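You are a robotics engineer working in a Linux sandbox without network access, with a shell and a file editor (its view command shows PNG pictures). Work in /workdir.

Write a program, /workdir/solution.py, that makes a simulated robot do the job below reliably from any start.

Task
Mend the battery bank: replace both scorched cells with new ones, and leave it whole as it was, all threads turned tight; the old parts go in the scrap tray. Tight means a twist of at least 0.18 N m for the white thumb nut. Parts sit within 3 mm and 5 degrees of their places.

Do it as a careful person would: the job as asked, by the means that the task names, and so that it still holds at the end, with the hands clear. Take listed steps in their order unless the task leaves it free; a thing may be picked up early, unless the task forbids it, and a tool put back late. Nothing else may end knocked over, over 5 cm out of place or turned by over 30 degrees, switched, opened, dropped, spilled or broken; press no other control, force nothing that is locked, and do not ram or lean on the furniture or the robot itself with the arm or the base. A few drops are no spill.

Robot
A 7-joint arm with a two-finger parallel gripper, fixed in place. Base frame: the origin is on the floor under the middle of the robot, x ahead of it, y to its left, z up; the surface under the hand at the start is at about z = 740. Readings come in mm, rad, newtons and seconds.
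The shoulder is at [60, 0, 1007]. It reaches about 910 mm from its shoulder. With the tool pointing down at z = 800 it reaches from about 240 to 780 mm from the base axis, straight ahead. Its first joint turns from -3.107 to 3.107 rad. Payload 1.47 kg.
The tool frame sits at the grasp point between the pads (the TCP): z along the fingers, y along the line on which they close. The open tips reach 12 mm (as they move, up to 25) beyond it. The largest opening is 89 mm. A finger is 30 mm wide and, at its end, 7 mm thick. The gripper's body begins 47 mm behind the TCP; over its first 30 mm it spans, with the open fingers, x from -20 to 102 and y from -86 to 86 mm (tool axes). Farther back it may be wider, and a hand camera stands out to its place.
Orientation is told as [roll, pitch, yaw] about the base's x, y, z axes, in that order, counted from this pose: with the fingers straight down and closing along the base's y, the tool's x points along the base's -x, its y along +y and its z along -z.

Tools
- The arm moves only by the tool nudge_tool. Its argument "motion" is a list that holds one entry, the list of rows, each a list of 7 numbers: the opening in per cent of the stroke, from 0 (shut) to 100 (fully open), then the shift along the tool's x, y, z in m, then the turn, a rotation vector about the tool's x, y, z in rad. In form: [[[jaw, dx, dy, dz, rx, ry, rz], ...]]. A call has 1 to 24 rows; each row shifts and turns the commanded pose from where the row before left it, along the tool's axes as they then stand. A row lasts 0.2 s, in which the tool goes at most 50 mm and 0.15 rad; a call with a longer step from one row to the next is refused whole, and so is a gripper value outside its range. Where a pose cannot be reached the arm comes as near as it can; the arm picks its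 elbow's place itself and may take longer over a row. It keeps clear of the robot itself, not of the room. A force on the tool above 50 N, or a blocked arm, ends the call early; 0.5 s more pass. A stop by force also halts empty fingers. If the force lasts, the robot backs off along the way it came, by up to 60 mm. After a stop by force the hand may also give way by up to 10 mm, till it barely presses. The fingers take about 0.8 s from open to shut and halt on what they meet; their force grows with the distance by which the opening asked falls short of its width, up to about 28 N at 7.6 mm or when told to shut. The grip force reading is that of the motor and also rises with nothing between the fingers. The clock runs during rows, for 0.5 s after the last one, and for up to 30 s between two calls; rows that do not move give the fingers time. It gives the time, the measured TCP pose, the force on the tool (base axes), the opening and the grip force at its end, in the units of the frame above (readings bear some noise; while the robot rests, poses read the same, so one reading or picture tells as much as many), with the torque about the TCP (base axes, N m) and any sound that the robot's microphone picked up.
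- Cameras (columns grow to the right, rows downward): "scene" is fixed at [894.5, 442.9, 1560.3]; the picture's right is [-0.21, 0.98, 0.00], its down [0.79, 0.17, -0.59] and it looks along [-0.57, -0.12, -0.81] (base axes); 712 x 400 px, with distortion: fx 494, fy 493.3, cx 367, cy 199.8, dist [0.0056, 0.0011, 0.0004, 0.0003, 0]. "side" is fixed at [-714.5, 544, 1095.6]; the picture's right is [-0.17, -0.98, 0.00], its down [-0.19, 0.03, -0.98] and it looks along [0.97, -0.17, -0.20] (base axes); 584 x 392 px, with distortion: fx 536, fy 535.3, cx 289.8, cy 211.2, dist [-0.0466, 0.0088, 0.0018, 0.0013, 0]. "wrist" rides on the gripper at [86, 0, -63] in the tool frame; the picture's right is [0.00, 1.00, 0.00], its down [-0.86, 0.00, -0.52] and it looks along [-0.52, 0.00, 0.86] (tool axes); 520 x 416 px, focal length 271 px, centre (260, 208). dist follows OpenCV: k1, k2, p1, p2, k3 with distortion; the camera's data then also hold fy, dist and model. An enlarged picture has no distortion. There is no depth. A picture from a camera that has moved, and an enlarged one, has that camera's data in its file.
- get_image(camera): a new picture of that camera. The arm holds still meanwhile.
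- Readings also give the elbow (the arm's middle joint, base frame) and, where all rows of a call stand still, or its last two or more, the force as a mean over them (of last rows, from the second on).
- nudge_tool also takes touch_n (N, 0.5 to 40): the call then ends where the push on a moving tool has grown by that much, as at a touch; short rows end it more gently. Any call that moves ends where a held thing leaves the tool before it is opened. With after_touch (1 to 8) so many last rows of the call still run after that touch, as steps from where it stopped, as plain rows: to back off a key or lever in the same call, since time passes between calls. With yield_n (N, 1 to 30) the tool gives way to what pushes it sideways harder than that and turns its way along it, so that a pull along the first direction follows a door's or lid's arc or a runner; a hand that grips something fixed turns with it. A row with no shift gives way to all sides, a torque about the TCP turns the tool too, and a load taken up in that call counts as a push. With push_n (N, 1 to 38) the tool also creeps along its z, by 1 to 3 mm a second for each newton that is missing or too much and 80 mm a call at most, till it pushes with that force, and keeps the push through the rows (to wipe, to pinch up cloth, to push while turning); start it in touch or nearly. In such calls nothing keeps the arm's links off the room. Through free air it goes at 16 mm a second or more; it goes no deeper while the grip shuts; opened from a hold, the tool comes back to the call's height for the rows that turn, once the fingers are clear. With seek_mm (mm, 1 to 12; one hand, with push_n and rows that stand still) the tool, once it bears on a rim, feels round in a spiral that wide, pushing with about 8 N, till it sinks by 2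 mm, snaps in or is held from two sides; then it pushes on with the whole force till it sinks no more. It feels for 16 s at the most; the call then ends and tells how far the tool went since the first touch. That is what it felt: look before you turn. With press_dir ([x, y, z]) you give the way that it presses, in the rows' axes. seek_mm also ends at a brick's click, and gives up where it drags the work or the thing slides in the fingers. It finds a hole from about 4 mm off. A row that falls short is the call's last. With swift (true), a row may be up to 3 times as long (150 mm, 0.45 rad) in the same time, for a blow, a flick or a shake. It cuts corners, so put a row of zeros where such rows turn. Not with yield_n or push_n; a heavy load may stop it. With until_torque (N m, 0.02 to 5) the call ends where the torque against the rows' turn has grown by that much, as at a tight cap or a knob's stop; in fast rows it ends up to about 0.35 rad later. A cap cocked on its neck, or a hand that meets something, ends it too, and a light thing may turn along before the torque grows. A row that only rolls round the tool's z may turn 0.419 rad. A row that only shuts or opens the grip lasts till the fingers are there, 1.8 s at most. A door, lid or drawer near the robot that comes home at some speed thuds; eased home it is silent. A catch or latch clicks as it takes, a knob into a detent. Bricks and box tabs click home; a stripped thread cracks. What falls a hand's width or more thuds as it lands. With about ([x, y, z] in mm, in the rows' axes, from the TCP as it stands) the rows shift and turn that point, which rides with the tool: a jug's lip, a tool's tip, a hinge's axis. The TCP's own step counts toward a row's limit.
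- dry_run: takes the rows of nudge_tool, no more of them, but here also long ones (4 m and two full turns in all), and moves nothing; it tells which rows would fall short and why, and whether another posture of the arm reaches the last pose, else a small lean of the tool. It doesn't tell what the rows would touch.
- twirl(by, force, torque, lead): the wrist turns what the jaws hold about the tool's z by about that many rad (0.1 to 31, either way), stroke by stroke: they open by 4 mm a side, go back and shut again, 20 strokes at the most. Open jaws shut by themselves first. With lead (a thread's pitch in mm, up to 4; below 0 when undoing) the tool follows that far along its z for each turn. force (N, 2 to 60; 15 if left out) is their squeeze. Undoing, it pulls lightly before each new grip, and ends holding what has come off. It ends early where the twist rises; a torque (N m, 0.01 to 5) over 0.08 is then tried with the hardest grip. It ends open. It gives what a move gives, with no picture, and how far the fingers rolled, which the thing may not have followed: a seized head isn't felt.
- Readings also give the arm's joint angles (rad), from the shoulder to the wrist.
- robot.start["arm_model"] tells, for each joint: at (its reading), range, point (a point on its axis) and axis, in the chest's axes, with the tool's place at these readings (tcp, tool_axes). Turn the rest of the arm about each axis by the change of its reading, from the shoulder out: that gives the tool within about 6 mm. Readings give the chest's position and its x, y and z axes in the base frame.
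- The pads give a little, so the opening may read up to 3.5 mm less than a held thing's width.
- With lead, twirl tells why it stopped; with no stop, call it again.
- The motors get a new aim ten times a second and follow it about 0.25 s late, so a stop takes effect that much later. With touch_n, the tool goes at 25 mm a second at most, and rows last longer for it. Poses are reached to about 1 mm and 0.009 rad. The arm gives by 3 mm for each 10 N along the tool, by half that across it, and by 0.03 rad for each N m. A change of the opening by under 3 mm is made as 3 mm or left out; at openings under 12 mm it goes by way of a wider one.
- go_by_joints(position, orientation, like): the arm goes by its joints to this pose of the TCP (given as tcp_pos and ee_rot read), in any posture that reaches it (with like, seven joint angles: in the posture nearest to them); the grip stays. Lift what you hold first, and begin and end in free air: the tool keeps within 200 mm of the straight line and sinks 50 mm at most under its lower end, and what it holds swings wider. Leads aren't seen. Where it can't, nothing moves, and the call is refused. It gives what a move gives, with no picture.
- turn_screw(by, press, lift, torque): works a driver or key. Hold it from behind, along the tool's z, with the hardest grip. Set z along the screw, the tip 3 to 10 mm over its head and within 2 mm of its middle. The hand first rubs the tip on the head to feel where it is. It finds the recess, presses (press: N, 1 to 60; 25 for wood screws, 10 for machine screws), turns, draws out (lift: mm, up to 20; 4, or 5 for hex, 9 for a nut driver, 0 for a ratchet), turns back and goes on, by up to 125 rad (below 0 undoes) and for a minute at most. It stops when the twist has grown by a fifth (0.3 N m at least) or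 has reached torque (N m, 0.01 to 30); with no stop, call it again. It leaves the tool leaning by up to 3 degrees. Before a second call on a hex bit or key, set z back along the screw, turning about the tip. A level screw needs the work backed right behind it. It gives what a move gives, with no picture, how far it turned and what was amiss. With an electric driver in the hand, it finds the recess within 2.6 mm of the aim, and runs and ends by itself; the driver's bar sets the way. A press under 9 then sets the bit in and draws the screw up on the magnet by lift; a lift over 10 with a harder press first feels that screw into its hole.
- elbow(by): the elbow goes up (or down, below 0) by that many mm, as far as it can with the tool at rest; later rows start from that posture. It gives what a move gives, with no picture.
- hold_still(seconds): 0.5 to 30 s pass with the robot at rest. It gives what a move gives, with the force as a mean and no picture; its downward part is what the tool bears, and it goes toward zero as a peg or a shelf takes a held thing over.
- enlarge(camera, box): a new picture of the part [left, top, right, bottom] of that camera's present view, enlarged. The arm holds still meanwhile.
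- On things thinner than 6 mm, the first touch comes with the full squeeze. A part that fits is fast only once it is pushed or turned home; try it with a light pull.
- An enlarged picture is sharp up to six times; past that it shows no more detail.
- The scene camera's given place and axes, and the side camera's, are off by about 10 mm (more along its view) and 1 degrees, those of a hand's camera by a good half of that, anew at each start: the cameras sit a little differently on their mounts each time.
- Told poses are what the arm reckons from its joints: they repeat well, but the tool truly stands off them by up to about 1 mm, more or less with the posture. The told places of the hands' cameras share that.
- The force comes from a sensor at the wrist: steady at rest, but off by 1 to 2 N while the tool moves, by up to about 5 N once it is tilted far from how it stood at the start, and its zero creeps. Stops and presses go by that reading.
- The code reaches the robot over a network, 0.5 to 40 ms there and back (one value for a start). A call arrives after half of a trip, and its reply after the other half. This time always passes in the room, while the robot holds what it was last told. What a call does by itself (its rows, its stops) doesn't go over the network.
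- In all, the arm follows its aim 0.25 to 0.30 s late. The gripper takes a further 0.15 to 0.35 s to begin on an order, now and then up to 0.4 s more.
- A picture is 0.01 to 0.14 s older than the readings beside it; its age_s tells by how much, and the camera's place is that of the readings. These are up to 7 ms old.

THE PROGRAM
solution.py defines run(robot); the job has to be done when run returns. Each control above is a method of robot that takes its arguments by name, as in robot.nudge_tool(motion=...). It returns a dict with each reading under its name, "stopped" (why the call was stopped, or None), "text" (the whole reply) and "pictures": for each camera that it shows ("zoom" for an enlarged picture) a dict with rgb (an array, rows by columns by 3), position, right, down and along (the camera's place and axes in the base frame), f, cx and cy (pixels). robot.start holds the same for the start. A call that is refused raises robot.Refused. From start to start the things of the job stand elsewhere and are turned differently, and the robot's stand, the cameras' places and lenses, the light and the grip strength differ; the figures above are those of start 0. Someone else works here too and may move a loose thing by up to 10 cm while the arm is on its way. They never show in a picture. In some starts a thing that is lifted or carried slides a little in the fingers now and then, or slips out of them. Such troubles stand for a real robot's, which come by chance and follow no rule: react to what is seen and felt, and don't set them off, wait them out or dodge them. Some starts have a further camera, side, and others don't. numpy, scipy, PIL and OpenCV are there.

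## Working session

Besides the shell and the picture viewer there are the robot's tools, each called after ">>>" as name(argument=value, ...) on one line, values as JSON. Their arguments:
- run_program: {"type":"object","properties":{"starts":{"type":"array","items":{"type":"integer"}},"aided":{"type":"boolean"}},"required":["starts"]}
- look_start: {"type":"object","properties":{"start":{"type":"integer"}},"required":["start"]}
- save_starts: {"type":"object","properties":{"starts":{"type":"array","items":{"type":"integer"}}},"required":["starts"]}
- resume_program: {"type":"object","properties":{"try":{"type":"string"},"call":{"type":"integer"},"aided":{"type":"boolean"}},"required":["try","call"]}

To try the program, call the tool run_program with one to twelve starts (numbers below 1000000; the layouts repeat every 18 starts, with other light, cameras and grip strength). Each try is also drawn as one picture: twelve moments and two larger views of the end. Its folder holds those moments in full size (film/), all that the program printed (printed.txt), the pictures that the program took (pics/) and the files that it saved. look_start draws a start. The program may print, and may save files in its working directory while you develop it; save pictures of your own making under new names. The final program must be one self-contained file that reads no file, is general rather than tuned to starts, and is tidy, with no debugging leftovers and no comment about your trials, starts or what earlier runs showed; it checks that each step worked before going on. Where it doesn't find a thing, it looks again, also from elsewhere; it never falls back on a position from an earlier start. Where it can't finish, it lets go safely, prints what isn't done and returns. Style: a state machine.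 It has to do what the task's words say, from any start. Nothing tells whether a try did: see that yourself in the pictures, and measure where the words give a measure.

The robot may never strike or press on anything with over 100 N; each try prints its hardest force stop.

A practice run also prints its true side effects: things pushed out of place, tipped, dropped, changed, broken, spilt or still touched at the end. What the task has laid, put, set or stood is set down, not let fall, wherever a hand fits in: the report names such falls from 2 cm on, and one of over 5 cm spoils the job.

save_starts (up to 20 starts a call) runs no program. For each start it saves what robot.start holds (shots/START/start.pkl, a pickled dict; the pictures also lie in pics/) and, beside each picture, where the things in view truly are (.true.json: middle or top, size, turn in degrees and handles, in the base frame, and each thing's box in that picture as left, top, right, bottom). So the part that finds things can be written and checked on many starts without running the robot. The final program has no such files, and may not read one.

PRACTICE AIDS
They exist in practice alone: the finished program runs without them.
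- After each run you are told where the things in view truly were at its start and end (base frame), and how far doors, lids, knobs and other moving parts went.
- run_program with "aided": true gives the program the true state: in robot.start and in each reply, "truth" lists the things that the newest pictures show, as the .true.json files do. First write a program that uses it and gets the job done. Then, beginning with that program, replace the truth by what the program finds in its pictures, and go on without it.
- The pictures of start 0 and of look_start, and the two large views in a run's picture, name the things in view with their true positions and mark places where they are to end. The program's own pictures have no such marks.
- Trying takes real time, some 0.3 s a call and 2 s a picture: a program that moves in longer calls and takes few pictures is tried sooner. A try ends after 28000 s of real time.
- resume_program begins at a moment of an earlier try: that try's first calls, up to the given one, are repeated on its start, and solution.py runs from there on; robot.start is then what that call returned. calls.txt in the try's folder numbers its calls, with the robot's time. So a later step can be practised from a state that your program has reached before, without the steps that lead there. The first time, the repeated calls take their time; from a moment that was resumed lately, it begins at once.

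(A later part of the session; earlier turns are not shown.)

View /tmp/m_scene0.png

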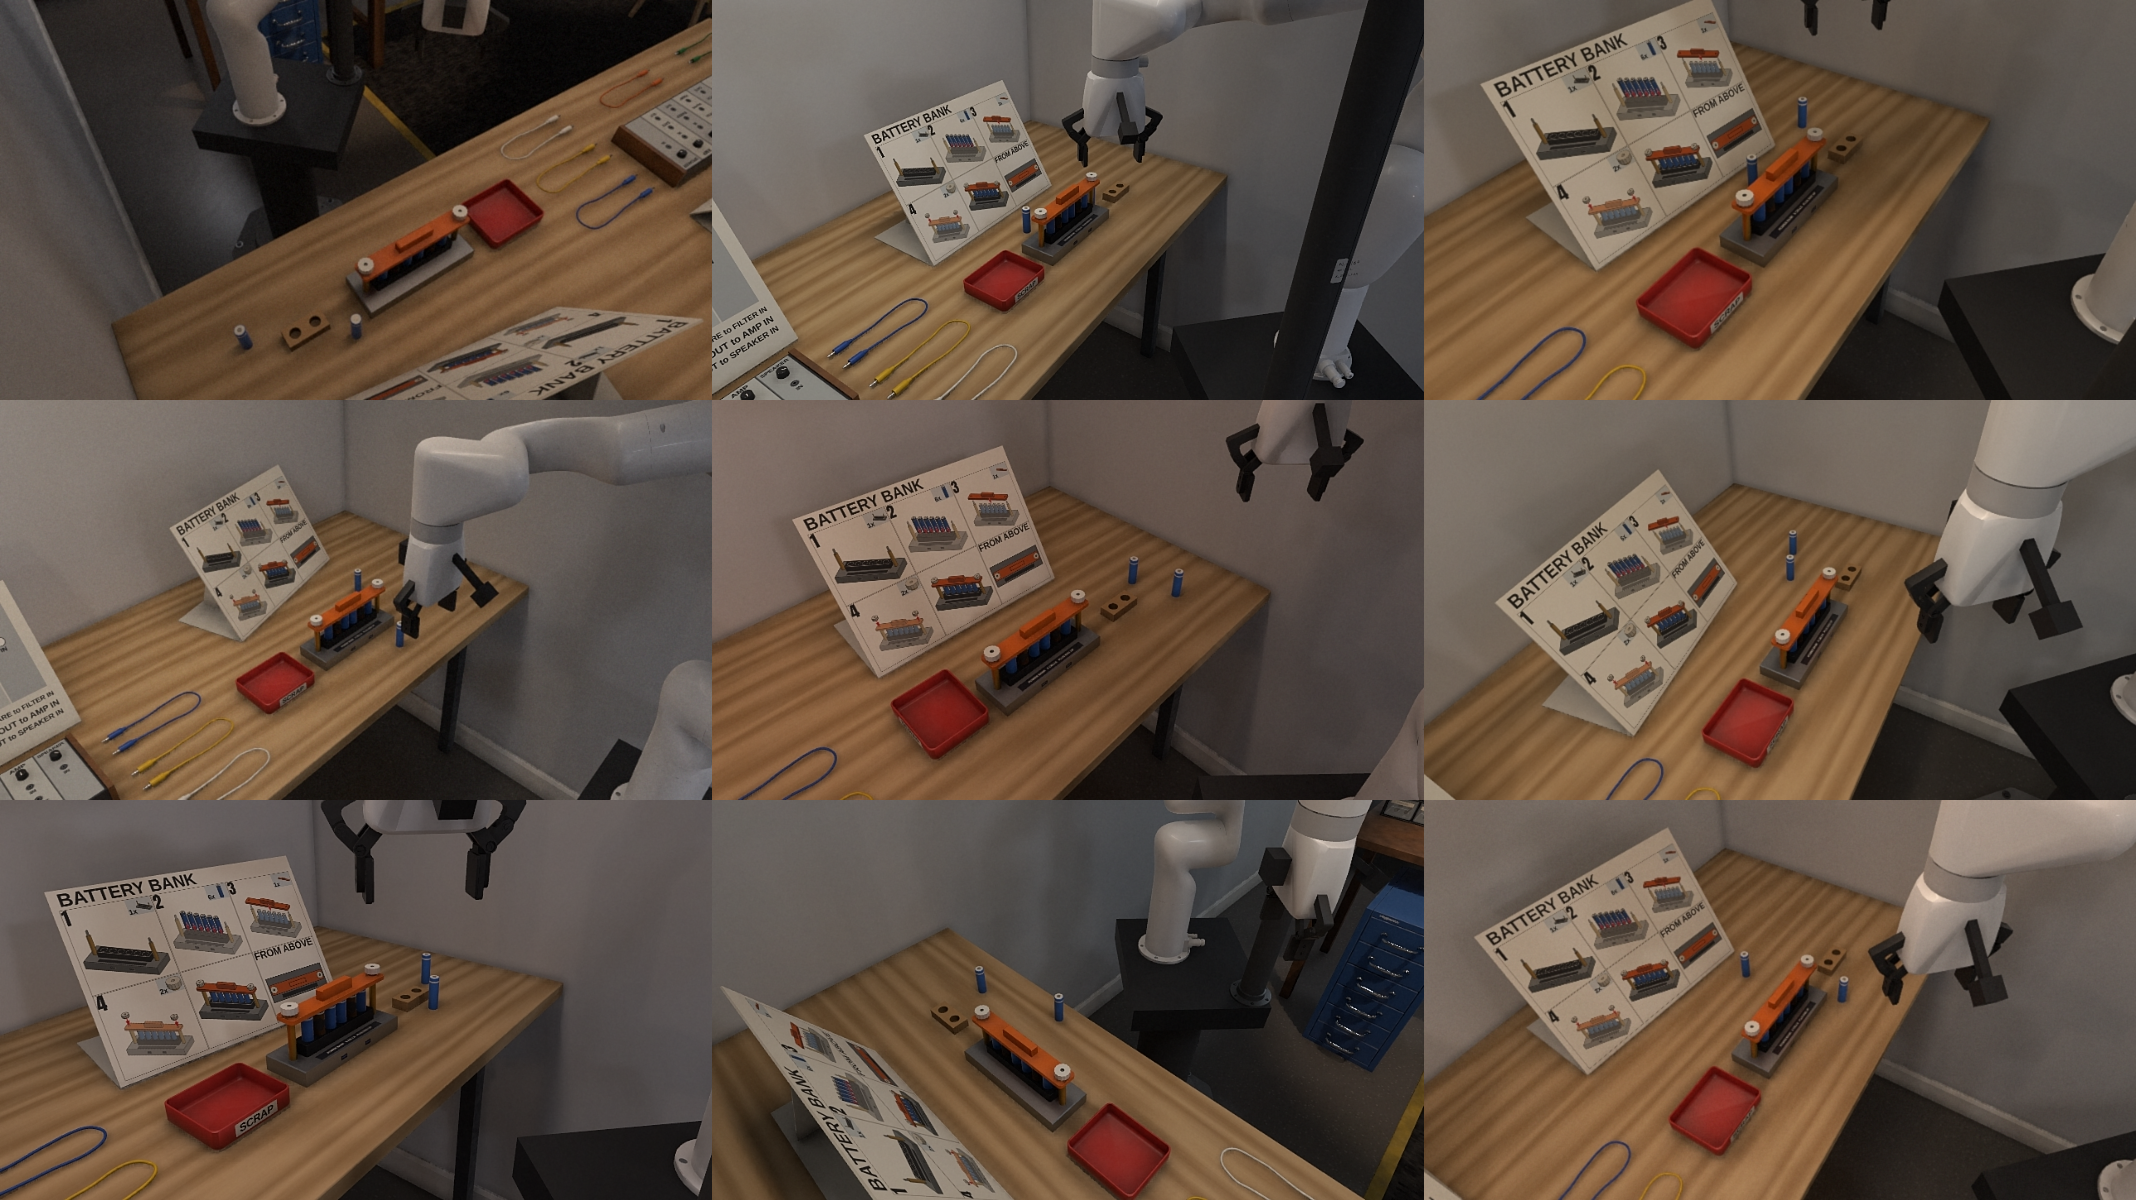

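View /tmp/m_scene1.png

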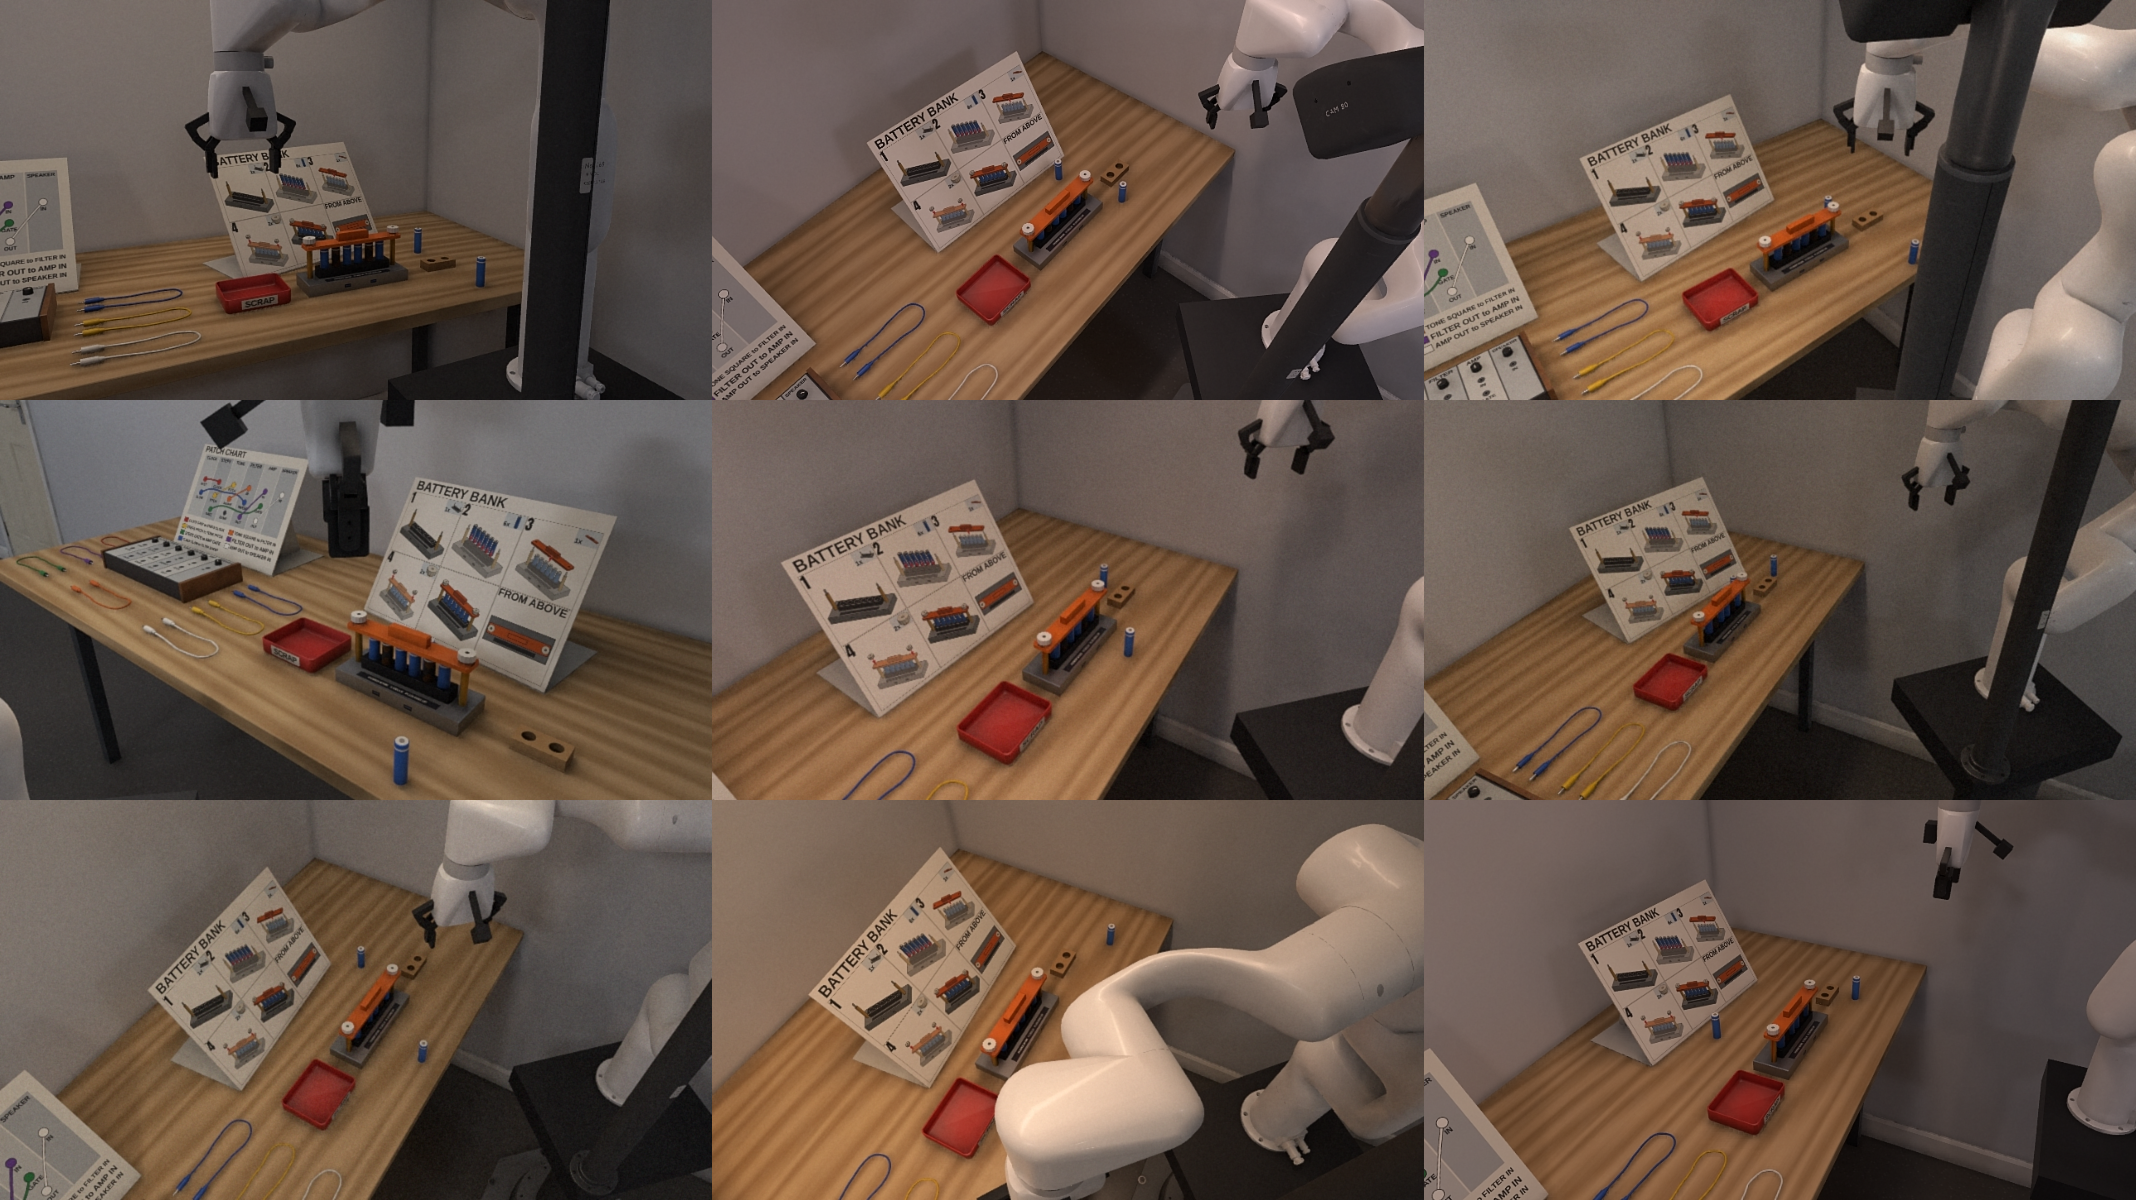

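View /tmp/m_wrist0.png

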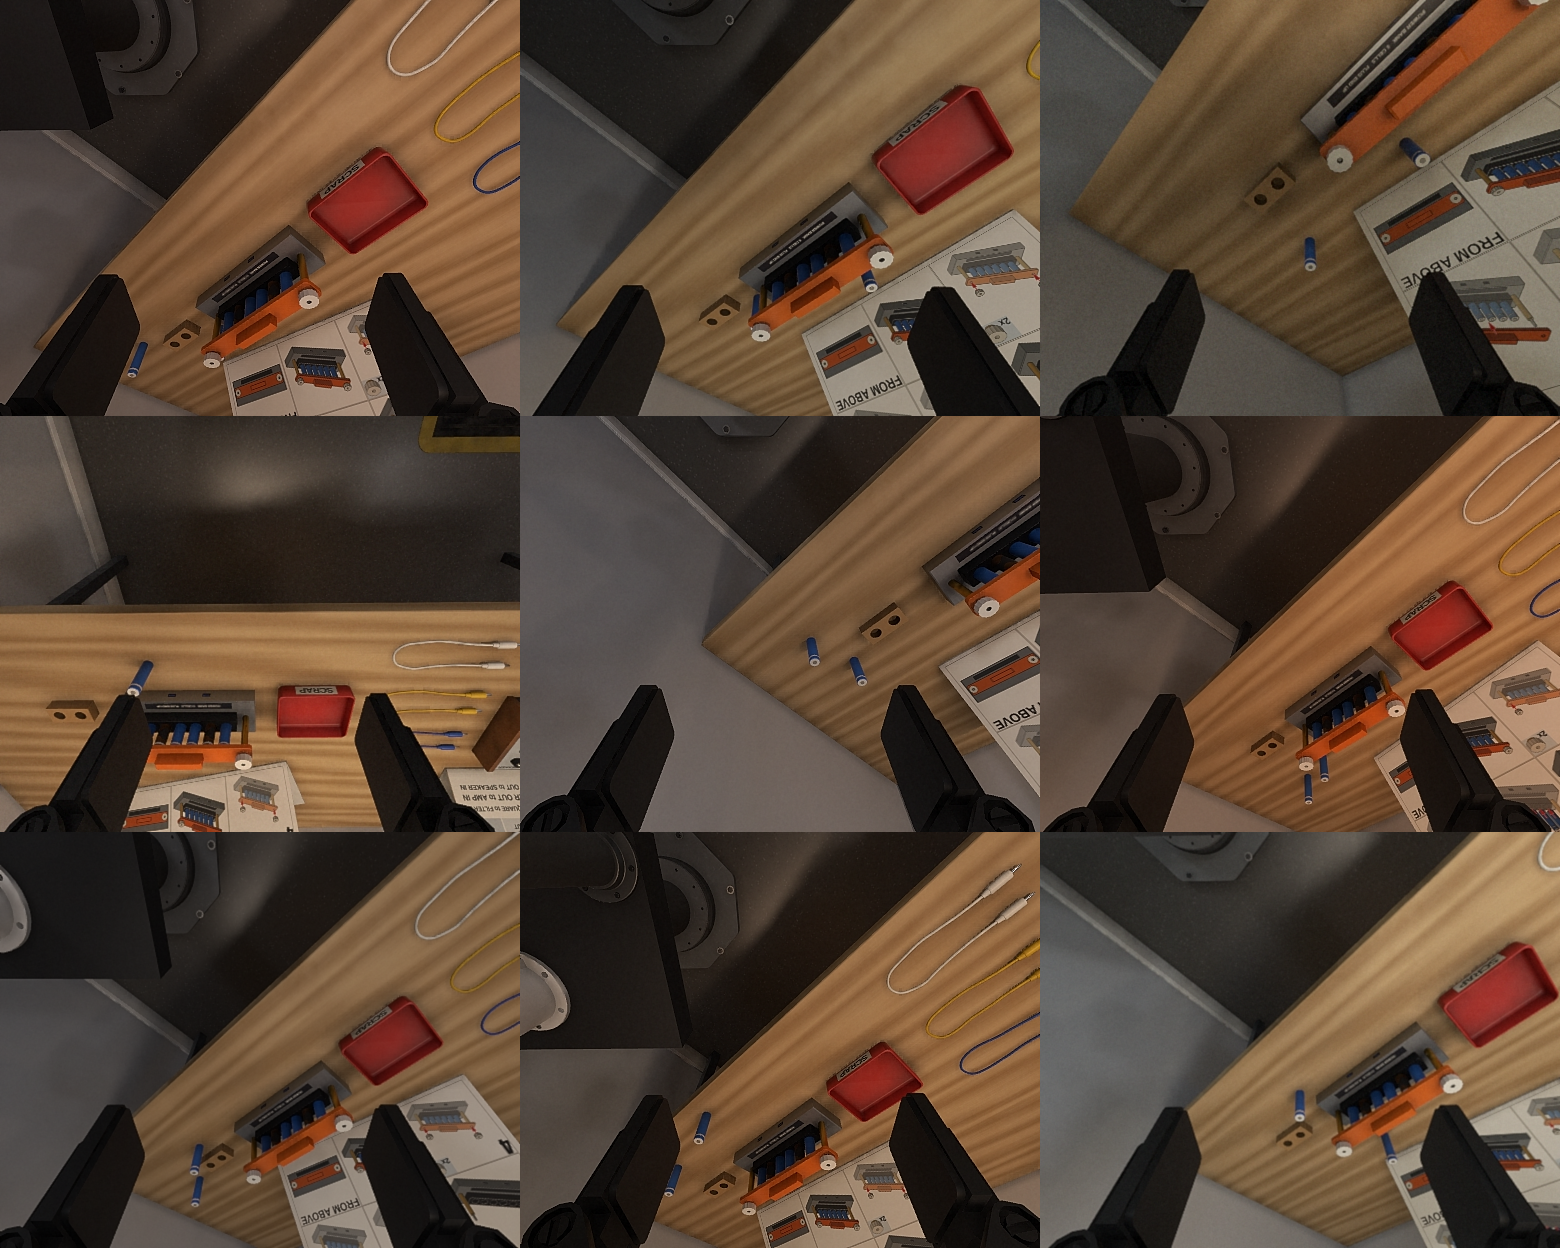

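```bash
mkdir -p /workdir/dev; cd /workdir; cat > dev/base.py <<'EOF'
import time, pickle
import numpy as np, cv2
from scipy.spatial.transform import Rotation as Rot
R0 = np.diag([-1.0, 1.0, -1.0])
def rmat(rpy): return Rot.from_euler('xyz', rpy).as_matrix() @ R0
def rpy_of(R): return Rot.from_matrix(R @ R0).as_euler('xyz')
def down(yaw): return rmat([0,0,yaw])
class Arm:
    def __init__(s, robot):
        s.r = robot; s.last = robot.start; s.jaw = 100
    @property
    def p(s): return np.array(s.last['tcp_pos'], float)
    @property
    def R(s): return rmat(s.last['ee_rot'])
    def call(s, name, **k):
        t=time.time()
        r = getattr(s.r, name)(**k)
        if 'tcp_pos' in r: s.last = r
        kk={a:b for a,b in k.items() if a!='motion'}
        print('>>', name, kk, len(k['motion'][0]) if 'motion' in k else '', 'pics', list(r.get('pictures') or {}), 'rt %.1f'%(time.time()-t))
        print('   ', ' | '.join(l for l in r['text'].split('\n') if not l.startswith(('chest','elbow'))))
        return r
    def rows(s, p, R, step=40, turn=0.14, jaw=None, p0=None, Rs=None):
        p0 = s.p if p0 is None else p0; Rs = s.R if Rs is None else Rs
        rv = Rot.from_matrix(Rs.T @ R).as_rotvec()
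        n = int(max(1, np.ceil(np.linalg.norm(p - p0) / step), np.ceil(np.linalg.norm(rv) / turn)))
        out = []
        for i in range(n):
            Ri = Rs @ Rot.from_rotvec(rv * i / n).as_matrix()
            out.append([s.jaw if jaw is None else jaw, *(Ri.T @ (p - p0) / n / 1000), *(rv / n)])
        return [[float(x) for x in r] for r in out]
    def move(s, p, R=None, step=40, **k):
        p = np.array(p, float); R = s.R if R is None else R
        rows = s.rows(p, R, step)
        for i in range(0, len(rows), 24):
            r = s.call('nudge_tool', motion=[rows[i:i+24]], **k)
        return r
    def grip(s, jaw, n=1):
        s.jaw = jaw
        return s.call('nudge_tool', motion=[[[jaw,0,0,0,0,0,0]]*n])
def things(r, name): return [t for t in r['truth'] if t['name']==name and 'centre' in t]
EOF
cat dev/base.py - > solution.py <<'EOF'
def run(robot):
    a = Arm(robot)
    print(type(robot.start['truth']), str(robot.start['truth'])[:300])
    c = np.array([424,424,0.]); u=np.array([-1,1,0])/2**.5; v=np.array([1,1,0])/2**.5; Z=np.array([0,0,1.])
    r=a.move(c - v*100 + Z*1000, down(np.radians(30)))
    print(r.keys())
    r=a.call('get_image', camera='wrist')
    r=a.call('enlarge', camera='wrist', box=[130,100,390,308])
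    print({k:(x if k!='rgb' else x.shape) for k,x in r['pictures']['zoom'].items()})
    r=a.move(c + Z*930 + u*98, down(np.radians(-45)))
    r=a.call('get_image', camera='wrist')
    r=a.call('enlarge', camera='wrist', box=[195,150,325,254])
    print({k:(x if k!='rgb' else x.shape) for k,x in r['pictures']['zoom'].items()})
    r=a.call('enlarge', camera='side', box=[90,140,250,280])
    r=a.call('enlarge', camera='side', box=[200,200,360,310])
    print({k:(x if k!='rgb' else x.shape) for k,x in r['pictures']['zoom'].items()})
EOF
```

```text
(no output)
```

>>> run_program(starts=[0], aided=true)

```text
start 0: the program ran to its end; ended at 4 s after 8 calls; force stops 0; side effects: none; picture: runs/002_start0/film.png
truly, at the start (base frame, mm): blue cell middle [378.0, 470.0, 798.0], turned -45.0 degrees; blue cell middle [566.0, 353.0, 772.0], turned 104.0 degrees; blue cell middle [414.0, 433.0, 798.0], turned -45.0 degrees; blue cell middle [433.0, 414.0, 798.0], turned -45.0 degrees; blue cell middle [622.0, 177.0, 772.0], turned 6.0 degrees; blue cell middle [470.0, 378.0, 798.0], turned -45.0 degrees; orange contact lid middle [424.0, 424.0, 844.0], turned -45.0 degrees; white thumb nut middle [354.0, 493.0, 846.0], turned -45.0 degrees; white thumb nut middle [493.0, 354.0, 846.0], turned -45.0 degrees; scorched cell middle [396.0, 451.0, 798.0], turned -45.0 degrees; scorched cell middle [451.0, 396.0, 798.0], turned -45.0 degrees; scrap tray top [268.0, 579.0, 744.0], turned -45.0 degrees; scrap tray middle [268.0, 579.0, 755.0], turned -45.0 degrees; white patch lead middle [47.0, 631.0, 742.0]; battery bank case middle [424.0, 424.0, 795.0], turned -45.0 degrees; yellow patch lead middle [125.0, 709.0, 742.0]
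truly, at the end (base frame, mm): blue cell middle [378.0, 470.0, 798.0], turned -45.0 degrees; blue cell middle [566.0, 353.0, 772.0], turned 104.0 degrees; blue cell middle [414.0, 433.0, 798.0], turned -45.0 degrees; blue cell middle [433.0, 414.0, 798.0], turned -45.0 degrees; blue cell middle [622.0, 177.0, 772.0], turned 6.0 degrees; blue cell middle [470.0, 378.0, 798.0], turned -45.0 degrees; orange contact lid middle [424.0, 424.0, 844.0], turned -45.0 degrees; white thumb nut middle [354.0, 493.0, 846.0], turned -45.0 degrees; white thumb nut middle [493.0, 354.0, 846.0], turned -45.0 degrees; scorched cell middle [396.0, 451.0, 798.0], turned -45.0 degrees; scorched cell middle [451.0, 396.0, 798.0], turned -45.0 degrees; scrap tray top [268.0, 579.0, 744.0], turned -45.0 degrees; battery bank case middle [424.0, 424.0, 795.0], turned -45.0 degrees; scrap tray middle [268.0, 579.0, 755.0], turned -45.0 degrees; leaflet middle [645.0, 570.0, 873.0], turned -55.0 degrees; yellow patch lead middle [125.0, 709.0, 742.0]
66.0, 831.0]}, {'name': 'blue cell', 'centre': [566.0, 353.0, 772.0], 'size': [18.0, 18.0, 65.0], 'yaw': 104.0, 'tilt': 0, 'foot_top_z': [740.0, 805.0]}, {'name': 'blue cell',
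>> nudge_tool {} 6 pics [] rt 1.1
    clock: 1.8 | tcp_pos: [353.5, 353.4, 1000.1] | ee_rot: [0.002, 0.0, 0.529] | force: [0.0, -0.2, 0.2] | moment: [0.03, -0.01, 0.01] | finger_gap: 88.7 | grip_force: 0.2 | joint angles: [1.115, -0.056, -0.232, 2.005, -0.01, 1.189, -2.784] | joints allow a turn about the tool's z of: [5.76, -0.175]
dict_keys(['stopped', 'text', 'clock', 'tcp_pos', 'ee_rot', 'force', 'moment', 'finger_gap', 'grip_force', 'joint angles', 'elbow', "joints allow a turn about the tool's z of", 'chest position', 'chest axes', 'truth', 'pictures'])
>> get_image {'camera': 'wrist'}  pics ['wrist'] rt 0.5
    taken
>> enlarge {'camera': 'wrist', 'box': [130, 100, 390, 308]}  pics ['zoom'] rt 0.4
    2.00 times; it has an f, cx and cy of its own
{'position': array([ 279.8,  309.6, 1063.5]), 'right': array([-0.5031,  0.8642,  0.0014]), 'down': array([0.7401, 0.4301, 0.5169]), 'along': array([ 0.4462,  0.2611, -0.856 ]), 'f': 542.2, 'cx': 260.0, 'cy': 216.0, 'age_s': 0.109, 'rgb': (416, 520, 3)}
>> nudge_tool {} 10 pics [] rt 1.4
    clock: 4.4 | tcp_pos: [355.1, 493.5, 930.0] | ee_rot: [-0.004, -0.005, -0.794] | force: [0.0, -0.3, 0.2] | moment: [0.04, -0.03, 0.0] | finger_gap: 88.7 | grip_force: 0.1 | joint angles: [1.251, 0.396, -0.26, 1.642, 0.106, 1.122, -1.384] | joints allow a turn about the tool's z of: [4.887, -1.745]
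>> get_image {'camera': 'wrist'}  pics ['wrist'] rt 0.5
    taken
>> enlarge {'camera': 'wrist', 'box': [195, 150, 325, 254]}  pics ['zoom'] rt 0.4
    4.00 times; it has an f, cx and cy of its own
{'position': array([294.8, 555.1, 992.7]), 'right': array([ 0.7129,  0.7012, -0.0045]), 'down': array([ 0.5999, -0.6066,  0.5218]), 'along': array([ 0.3631, -0.3747, -0.8531]), 'f': 1084.4, 'cx': 260.0, 'cy': 232.0, 'age_s': 0.097, 'rgb': (416, 520, 3)}
>> enlarge {'camera': 'side', 'box': [90, 140, 250, 280]}  pics ['zoom'] rt 0.6
    2.77 times; it has an f, cx and cy of its own
>> enlarge {'camera': 'side', 'box': [200, 200, 360, 310]}  pics ['zoom'] rt 0.5
    3.55 times; it has an f, cx and cy of its own
{'position': array([-714.5,  544. , 1095.6]), 'right': array([-0.1746, -0.9846,  0.    ]), 'down': array([-0.1935,  0.0343, -0.9805]), 'along': array([ 0.9655, -0.1712, -0.1965]), 'f': 1900.6, 'cx': 327.0, 'cy': 39.9, 'age_s': 0.091, 'rgb': (391, 584, 3)}
```

```bash
cd /workdir; ls runs/002_start0 runs/002_start0/pics; cat runs/002_start0/calls.txt | cut -c1-200; cat > dev/mont.py <<'EOF'
import sys
from PIL import Image, ImageDraw
out=sys.argv[1]; cols=int(sys.argv[2]); sc=float(sys.argv[3]); fs=sys.argv[4:]
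ims=[Image.open(f).convert('RGB') for f in fs]
w=int(max(i.width for i in ims)*sc); h=int(max(i.height for i in ims)*sc)
M=Image.new('RGB',(w*cols,h*((len(ims)+cols-1)//cols)))
for k,i in enumerate(ims):
    i=i.resize((int(i.width*sc),int(i.height*sc)),Image.LANCZOS)
    ImageDraw.Draw(i).text((3,3),fs[k].split('/')[-1][:-4],fill=(0,255,0))
    M.paste(i,((k%cols)*w,(k//cols)*h))
M.save(out)
EOF
python3 dev/mont.py /tmp/m.png 3 1 $(ls runs/002_start0/pics/*.png | grep -v 000_)
```

```text
runs/002_start0:
calls.txt
film
film.png
pics
printed.txt
solution.py

runs/002_start0/pics:
000_scene.json
000_scene.png
000_side.json
000_side.png
000_wrist.json
000_wrist.png
002_wrist.json
002_wrist.png
003_zoom.json
003_zoom.png
005_wrist.json
005_wrist.png
006_zoom.json
006_zoom.png
007_zoom.json
007_zoom.png
008_zoom.json
008_zoom.png
1 1.8 s nudge_tool
2 1.8 s get_image
3 1.8 s enlarge
4 4.4 s nudge_tool
5 4.4 s get_image
6 4.4 s enlarge
7 4.4 s enlarge
8 4.5 s enlarge
```

View /tmp/m.png

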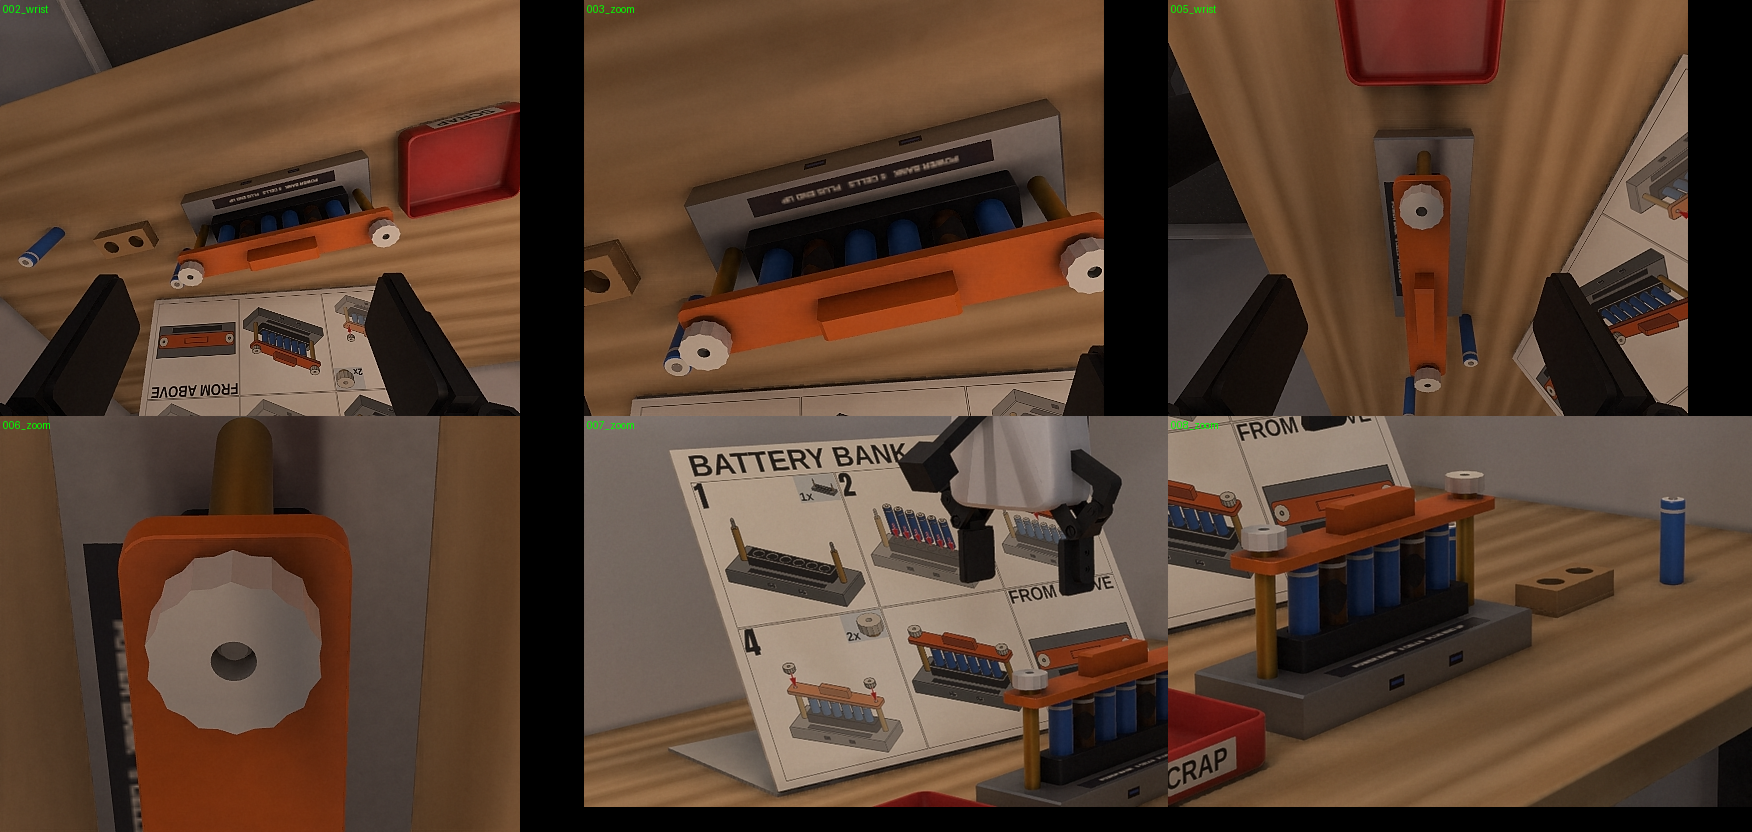

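```bash
cd /workdir; cat dev/base.py - > solution.py <<'EOF'
def zoom_at(a, cam, P, half):
    c = a.r.start['pictures'][cam] if cam!='wrist' else a.call('get_image', camera='wrist')['pictures']['wrist']
    d = P - c['position']; x = c['cx']+c['f']*d@c['right']/(d@c['along']); y = c['cy']+c['f']*d@c['down']/(d@c['along'])
    h,w = c['rgb'].shape[:2]; hw=half; hh=half*h/w
    return a.call('enlarge', camera=cam, box=[int(x-hw),int(y-hh),int(x+hw),int(y+hh)])
def run(robot):
    a = Arm(robot)
    c = np.array([423.6,423.6,0.]); u=np.array([-1,1,0])/2**.5; v=np.array([1,1,0])/2**.5; Z=np.array([0,0,1.])
    R=down(np.radians(-45))
    a.move(c - v*110 + Z*900 + u*60, R)
    for jaw in (100,60,40,29,20,10,0):
        a.grip(jaw)
        a.move(c - v*110 + Z*772 + u*60, R)
        a.move(c - v*110 + Z*740 + u*60, R, step=2, touch_n=3)
        if jaw in (29,): zoom_at(a,'side',a.p,50)
        a.move(c - v*110 + Z*780 + u*60, R)
    a.move(c - v*110 + Z*900 + u*98, R)
    a.grip(50)
    a.move(c + Z*900 + u*98, R)
    a.move(c + Z*867 + u*98, R)
    a.grip(0)
    zoom_at(a,'side',a.p-Z*15,49)
    zoom_at(a,'wrist',a.p-Z*15,60)
    a.call('twirl', by=-6.28, force=20, lead=-1.0)
    r=zoom_at(a,'side',a.p-Z*15,49)
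    print(things(r,'white thumb nut'))
    a.call('twirl', by=-31, force=20, lead=-1.0)
    r=zoom_at(a,'side',a.p-Z*15,49)
    print(things(r,'white thumb nut'))
EOF
```

```text
(no output)
```

>>> run_program(starts=[0], aided=true)

```text
start 0: the program ran to its end; ended at 142 s after 42 calls; force stops 0; side effects: none; picture: runs/003_start0/film.png
truly, at the start (base frame, mm): blue cell middle [378.0, 470.0, 798.0], turned -45.0 degrees; blue cell middle [566.0, 353.0, 772.0], turned 104.0 degrees; blue cell middle [414.0, 433.0, 798.0], turned -45.0 degrees; blue cell middle [433.0, 414.0, 798.0], turned -45.0 degrees; blue cell middle [622.0, 177.0, 772.0], turned 6.0 degrees; blue cell middle [470.0, 378.0, 798.0], turned -45.0 degrees; orange contact lid middle [424.0, 424.0, 844.0], turned -45.0 degrees; white thumb nut middle [354.0, 493.0, 846.0], turned -45.0 degrees; white thumb nut middle [493.0, 354.0, 846.0], turned -45.0 degrees; scorched cell middle [396.0, 451.0, 798.0], turned -45.0 degrees; scorched cell middle [451.0, 396.0, 798.0], turned -45.0 degrees; scrap tray top [268.0, 579.0, 744.0], turned -45.0 degrees; scrap tray middle [268.0, 579.0, 755.0], turned -45.0 degrees; white patch lead middle [47.0, 631.0, 742.0]; battery bank case middle [424.0, 424.0, 795.0], turned -45.0 degrees; yellow patch lead middle [125.0, 709.0, 742.0]
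truly, at the end (base frame, mm): blue cell middle [377.0, 469.0, 798.0], turned -45.0 degrees; blue cell middle [566.0, 353.0, 772.0], turned 104.0 degrees; blue cell middle [414.0, 433.0, 798.0], turned -45.0 degrees; blue cell middle [433.0, 414.0, 798.0], turned -45.0 degrees; blue cell middle [622.0, 177.0, 772.0], turned 6.0 degrees; blue cell middle [469.0, 378.0, 798.0], turned -45.0 degrees; orange contact lid middle [423.0, 423.0, 844.0], turned -45.0 degrees; white thumb nut middle [354.0, 493.0, 850.0], turned 66.0 degrees; white thumb nut middle [493.0, 354.0, 846.0], turned -45.0 degrees; scorched cell middle [396.0, 451.0, 798.0], turned -45.0 degrees; scorched cell middle [451.0, 396.0, 798.0], turned -45.0 degrees; scrap tray top [268.0, 579.0, 744.0], turned -45.0 degrees; battery bank case middle [423.0, 423.0, 795.0], turned -45.0 degrees; scrap tray middle [268.0, 579.0, 755.0], turned -45.0 degrees; leaflet middle [645.0, 570.0, 873.0], turned -55.0 degrees; yellow patch lead middle [125.0, 709.0, 742.0]
2] | moment: [0.01, -0.02, 0.0] | finger_gap: 44.1 | grip_force: 0.1 | joint angles: [1.075, 0.442, -0.051, 1.749, 0.026, 0.948, -1.342] | joints allow a turn about the tool's z of: [4.887, -1.92]
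>> nudge_tool {} 1 pics [] rt 2.1
    clock: 41.8 | tcp_pos: [354.3, 492.3, 866.9] | ee_rot: [0.003, 0.0, -0.784] | force: [1.6, 1.3, 0.0] | mean force: [0.95, 0.81, -0.04] | moment: [0.1, -0.03, 0.01] | finger_gap: 26.0 | grip_force: 28.4 | joint angles: [1.075, 0.442, -0.051, 1.749, 0.024, 0.946, -1.342] | joints allow a turn about the tool's z of: [4.887, -1.92]
>> enlarge {'camera': 'side', 'box': [173, 193, 271, 259]}  pics ['zoom'] rt 1.0
    5.91 times; it has an f, cx and cy of its own
>> get_image {'camera': 'wrist'}  pics ['wrist'] rt 0.5
    taken
>> enlarge {'camera': 'wrist', 'box': [199, 239, 319, 335]}  pics ['zoom'] rt 0.5
    4.33 times; it has an f, cx and cy of its own
>> twirl {'by': -6.28, 'force': 20, 'lead': -1.0}  pics [] rt 36.8
    clock: 75.8 | tcp_pos: [354.1, 492.6, 867.9] | ee_rot: [0.009, 0.005, -0.785] | force: [0.0, -0.4, 0.0] | mean force: [0.03, -0.41, 0.01] | moment: [0.06, -0.01, 0.0] | finger_gap: 38.8 | grip_force: 0.1 | joint angles: [0.822, 0.449, 0.243, 1.754, -0.126, 0.944, -1.241] | fingers rolled: -6.283 | strokes: 4
>> enlarge {'camera': 'side', 'box': [173, 192, 271, 258]}  pics ['zoom'] rt 0.9
    5.91 times; it has an f, cx and cy of its own
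[{'name': 'white thumb nut', 'centre': [354.0, 493.0, 847.0], 'size': [26.0, 26.0, 15.0], 'yaw': -45.0, 'tilt': 0, 'foot_top_z': [840.0, 855.0]}, {'name': 'white thumb nut', 'centre': [493.0, 354.0, 846.0], 'size': [26.0, 26.0, 15.0], 'yaw': -45.0, 'tilt': 0, 'foot_top_z': [839.0, 854.0]}]
>> twirl {'by': -31, 'force': 20, 'lead': -1.0}  pics [] rt 74.7
    clock: 141.6 | tcp_pos: [354.6, 491.8, 869.4] | ee_rot: [0.019, -0.009, 1.142] | force: [0.3, -0.6, -0.3] | mean force: [0.28, -0.65, -0.35] | moment: [0.08, 0.04, 0.0] | finger_gap: 38.8 | grip_force: 0.2 | joint angles: [0.328, 0.602, 0.845, 1.728, -0.492, 1.033, -2.943] | fingers rolled: -14.486 | strokes: 6
>> enlarge {'camera': 'side', 'box': [174, 192, 272, 257]}  pics ['zoom'] rt 1.0
    5.94 times; it has an f, cx and cy of its own
[{'name': 'white thumb nut', 'centre': [354.0, 493.0, 850.0], 'size': [26.0, 26.0, 15.0], 'yaw': 66.0, 'tilt': 0, 'foot_top_z': [842.0, 857.0]}, {'name': 'white thumb nut', 'centre': [493.0, 354.0, 846.0], 'size': [26.0, 26.0, 15.0], 'yaw': -45.0, 'tilt': 0, 'foot_top_z': [839.0, 854.0]}]
```

```bash
cd /workdir; grep -A1 touch_n runs/003_start0/printed.txt | cut -c1-420 | sed 's/joint angles[^|]*|//; s/joints allow[^|]*//'; python3 dev/mont.py /tmp/m.png 3 1 $(ls runs/003_start0/pics/*zoom.png | grep -v 000_)
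```

```text
>> nudge_tool {'touch_n': 3} 17 pics [] rt 1.9
    clock: 7.1 | tcp_pos: [304.8, 389.2, 752.4] | ee_rot: [-0.002, 0.0, -0.783] | force: [-0.2, -0.5, 0.7] | moment: [0.05, -0.03, 0.0] | finger_gap: 88.7 | grip_force: 0.0 |  | stopped in row 13: the force on the tool changed by as much as was asked; the commanded pose now lies on the row's l
--
>> nudge_tool {'touch_n': 3} 16 pics [] rt 1.1
    clock: 11.9 | tcp_pos: [303.3, 388.8, 762.3] | ee_rot: [0.0, 0.0, -0.783] | force: [-0.4, -0.6, 1.0] | moment: [0.05, -0.04, 0.0] | finger_gap: 52.8 | grip_force: 0.1 |  | stopped in row 7: the force on the tool changed by as much as was asked; the commanded pose now lies on the row's line
--
>> nudge_tool {'touch_n': 3} 16 pics [] rt 1.0
    clock: 16.6 | tcp_pos: [303.6, 388.5, 764.4] | ee_rot: [0.003, -0.003, -0.792] | force: [0.0, -0.1, 0.6] | moment: [0.03, 0.01, 0.0] | finger_gap: 35.9 | grip_force: 0.1 |  | stopped in row 6: the force on the tool changed by as much as was asked; the commanded pose now lies on the row's li
--
>> nudge_tool {'touch_n': 3} 17 pics [] rt 1.1
    clock: 21.0 | tcp_pos: [303.2, 388.7, 765.5] | ee_rot: [0.007, 0.002, -0.783] | force: [-0.1, -0.2, 0.3] | moment: [0.0, -0.01, 0.01] | finger_gap: 26.0 | grip_force: 0.0 |  | stopped in row 6: the force on the tool changed by as much as was asked; the commanded pose now lies on the row's 
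--
>> nudge_tool {'touch_n': 3} 17 pics [] rt 1.6
    clock: 25.4 | tcp_pos: [303.7, 389.0, 765.4] | ee_rot: [-0.003, 0.0, -0.784] | force: [0.0, -0.3, 0.4] | moment: [0.03, -0.01, 0.01] | finger_gap: 18.1 | grip_force: 0.1 |  | stopped in row 6: the force on the tool changed by as much as was asked; the commanded pose now lies on the row's l
--
>> nudge_tool {'touch_n': 3} 17 pics [] rt 1.1
    clock: 29.7 | tcp_pos: [303.3, 389.3, 764.9] | ee_rot: [0.0, 0.0, -0.784] | force: [0.2, -0.2, 0.6] | moment: [0.03, 0.02, 0.01] | finger_gap: 8.0 | grip_force: 0.0 |  | stopped in row 6: the force on the tool changed by as much as was asked; the commanded pose now lies on the row's line, a
--
>> nudge_tool {'touch_n': 3} 16 pics [] rt 1.3
    clock: 34.2 | tcp_pos: [303.6, 389.1, 764.4] | ee_rot: [0.002, 0.0, -0.784] | force: [0.2, -0.1, 0.5] | moment: [0.01, 0.03, 0.01] | finger_gap: 0.0 | grip_force: 22.7 |  | stopped in row 6: the force on the tool changed by as much as was asked; the commanded pose now lies on the row's line
```

View /tmp/m.png

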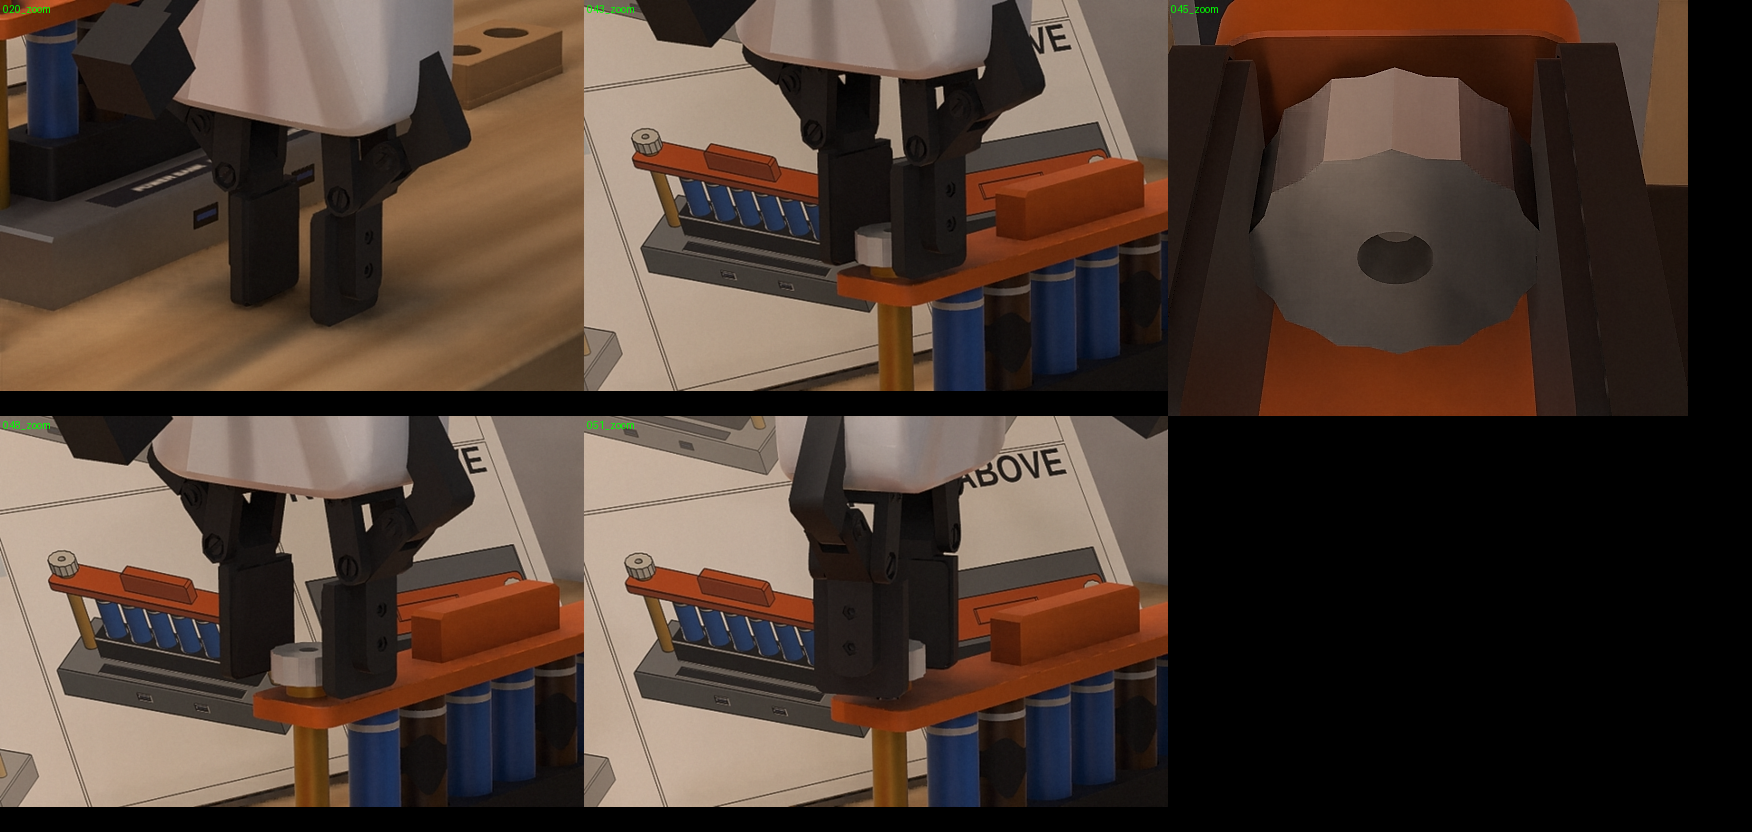

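```bash
cd /workdir; python3 - <<'EOF'
s=open('dev/base.py').read()
s=s.replace("""        print('>>', name, kk, len(k['motion'][0]) if 'motion' in k else '', 'pics', list(r.get('pictures') or {}), 'rt %.1f'%(time.time()-t))
        print('   ', ' | '.join(l for l in r['text'].split('\\n') if not l.startswith(('chest','elbow'))))
""","""        if name not in ('enlarge','get_image'):
            print(name[:5], kk or '', len(k['motion'][0]) if 'motion' in k else '', 'rt%.0f'%(time.time()-t), '|'.join(l.split(': ',1)[-1] if l.startswith(('clock','tcp','ee_','force','moment','finger_gap','grip')) else l for l in r['text'].split('\\n') if not l.startswith(('chest','elbow','joint','mean'))).replace(', ',','), 'q7', r['joint angles'][6], 'q3', r['joint angles'][2])
""")
s+='''
def zoom_at(a, cam, P, half):
    c = a.r.start['pictures'][cam] if cam!='wrist' else a.call('get_image', camera='wrist')['pictures']['wrist']
    d = P - c['position']; x = c['cx']+c['f']*d@c['right']/(d@c['along']); y = c['cy']+c['f']*d@c['down']/(d@c['along'])
    h,w = c['rgb'].shape[:2]; hw=half; hh=half*h/w
    return a.call('enlarge', camera=cam, box=[int(x-hw),int(y-hh),int(x+hw),int(y+hh)])
def roll(a, ang, dz=0, **k):
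    n=int(np.ceil(abs(ang)/0.41))
    return a.call('nudge_tool', motion=[[[a.jaw,0,0,dz/n/1000,0,0,ang/n]]*n], **k)
def brief(r,name): return [(t['centre'],t['yaw'],t['tilt']) for t in things(r,name)]
Z=np.array([0,0,1.])
'''
open('dev/base.py','w').write(s)
EOF
cat dev/base.py - > solution.py <<'EOF'
def run(robot):
    a = Arm(robot)
    c = np.array([423.6,423.6,0.]); u=np.array([-1,1,0])/2**.5; v=np.array([1,1,0])/2**.5
    R=down(np.radians(-45))
    N=c+u*98
    a.move(N + Z*900, R)
    a.grip(43)
    roll(a, 1.9-a.last['joint angles'][6])
    R=down(a.last['ee_rot'][2])
    a.move(N + Z*867, R)
    a.move(N + Z*867, R)
    for i in range(14):
        a.grip(0)
        roll(a,-3.93,-0.625)
        z=a.p[2]
        r=a.call('nudge_tool', motion=[[[0,0,0,-0.001,0,0,0]]*4], touch_n=3)
        print('rose', a.p[2]-z, r['stopped'])
        if not r['stopped']: break
        a.call('nudge_tool', motion=[[[0,0,0,(a.p[2]-z)/1000,0,0,0]]])
        a.grip(43)
        roll(a,3.93)
        print(brief(a.last,'white thumb nut'), brief(a.last,'battery bank case'))
    a.move(a.p+Z*20)
    r=zoom_at(a,'side',N+Z*850,49)
    print(brief(a.last,'white thumb nut'))
    zoom_at(a,'wrist',a.p-Z*25,60)
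EOF
```

```text
(no output)
```

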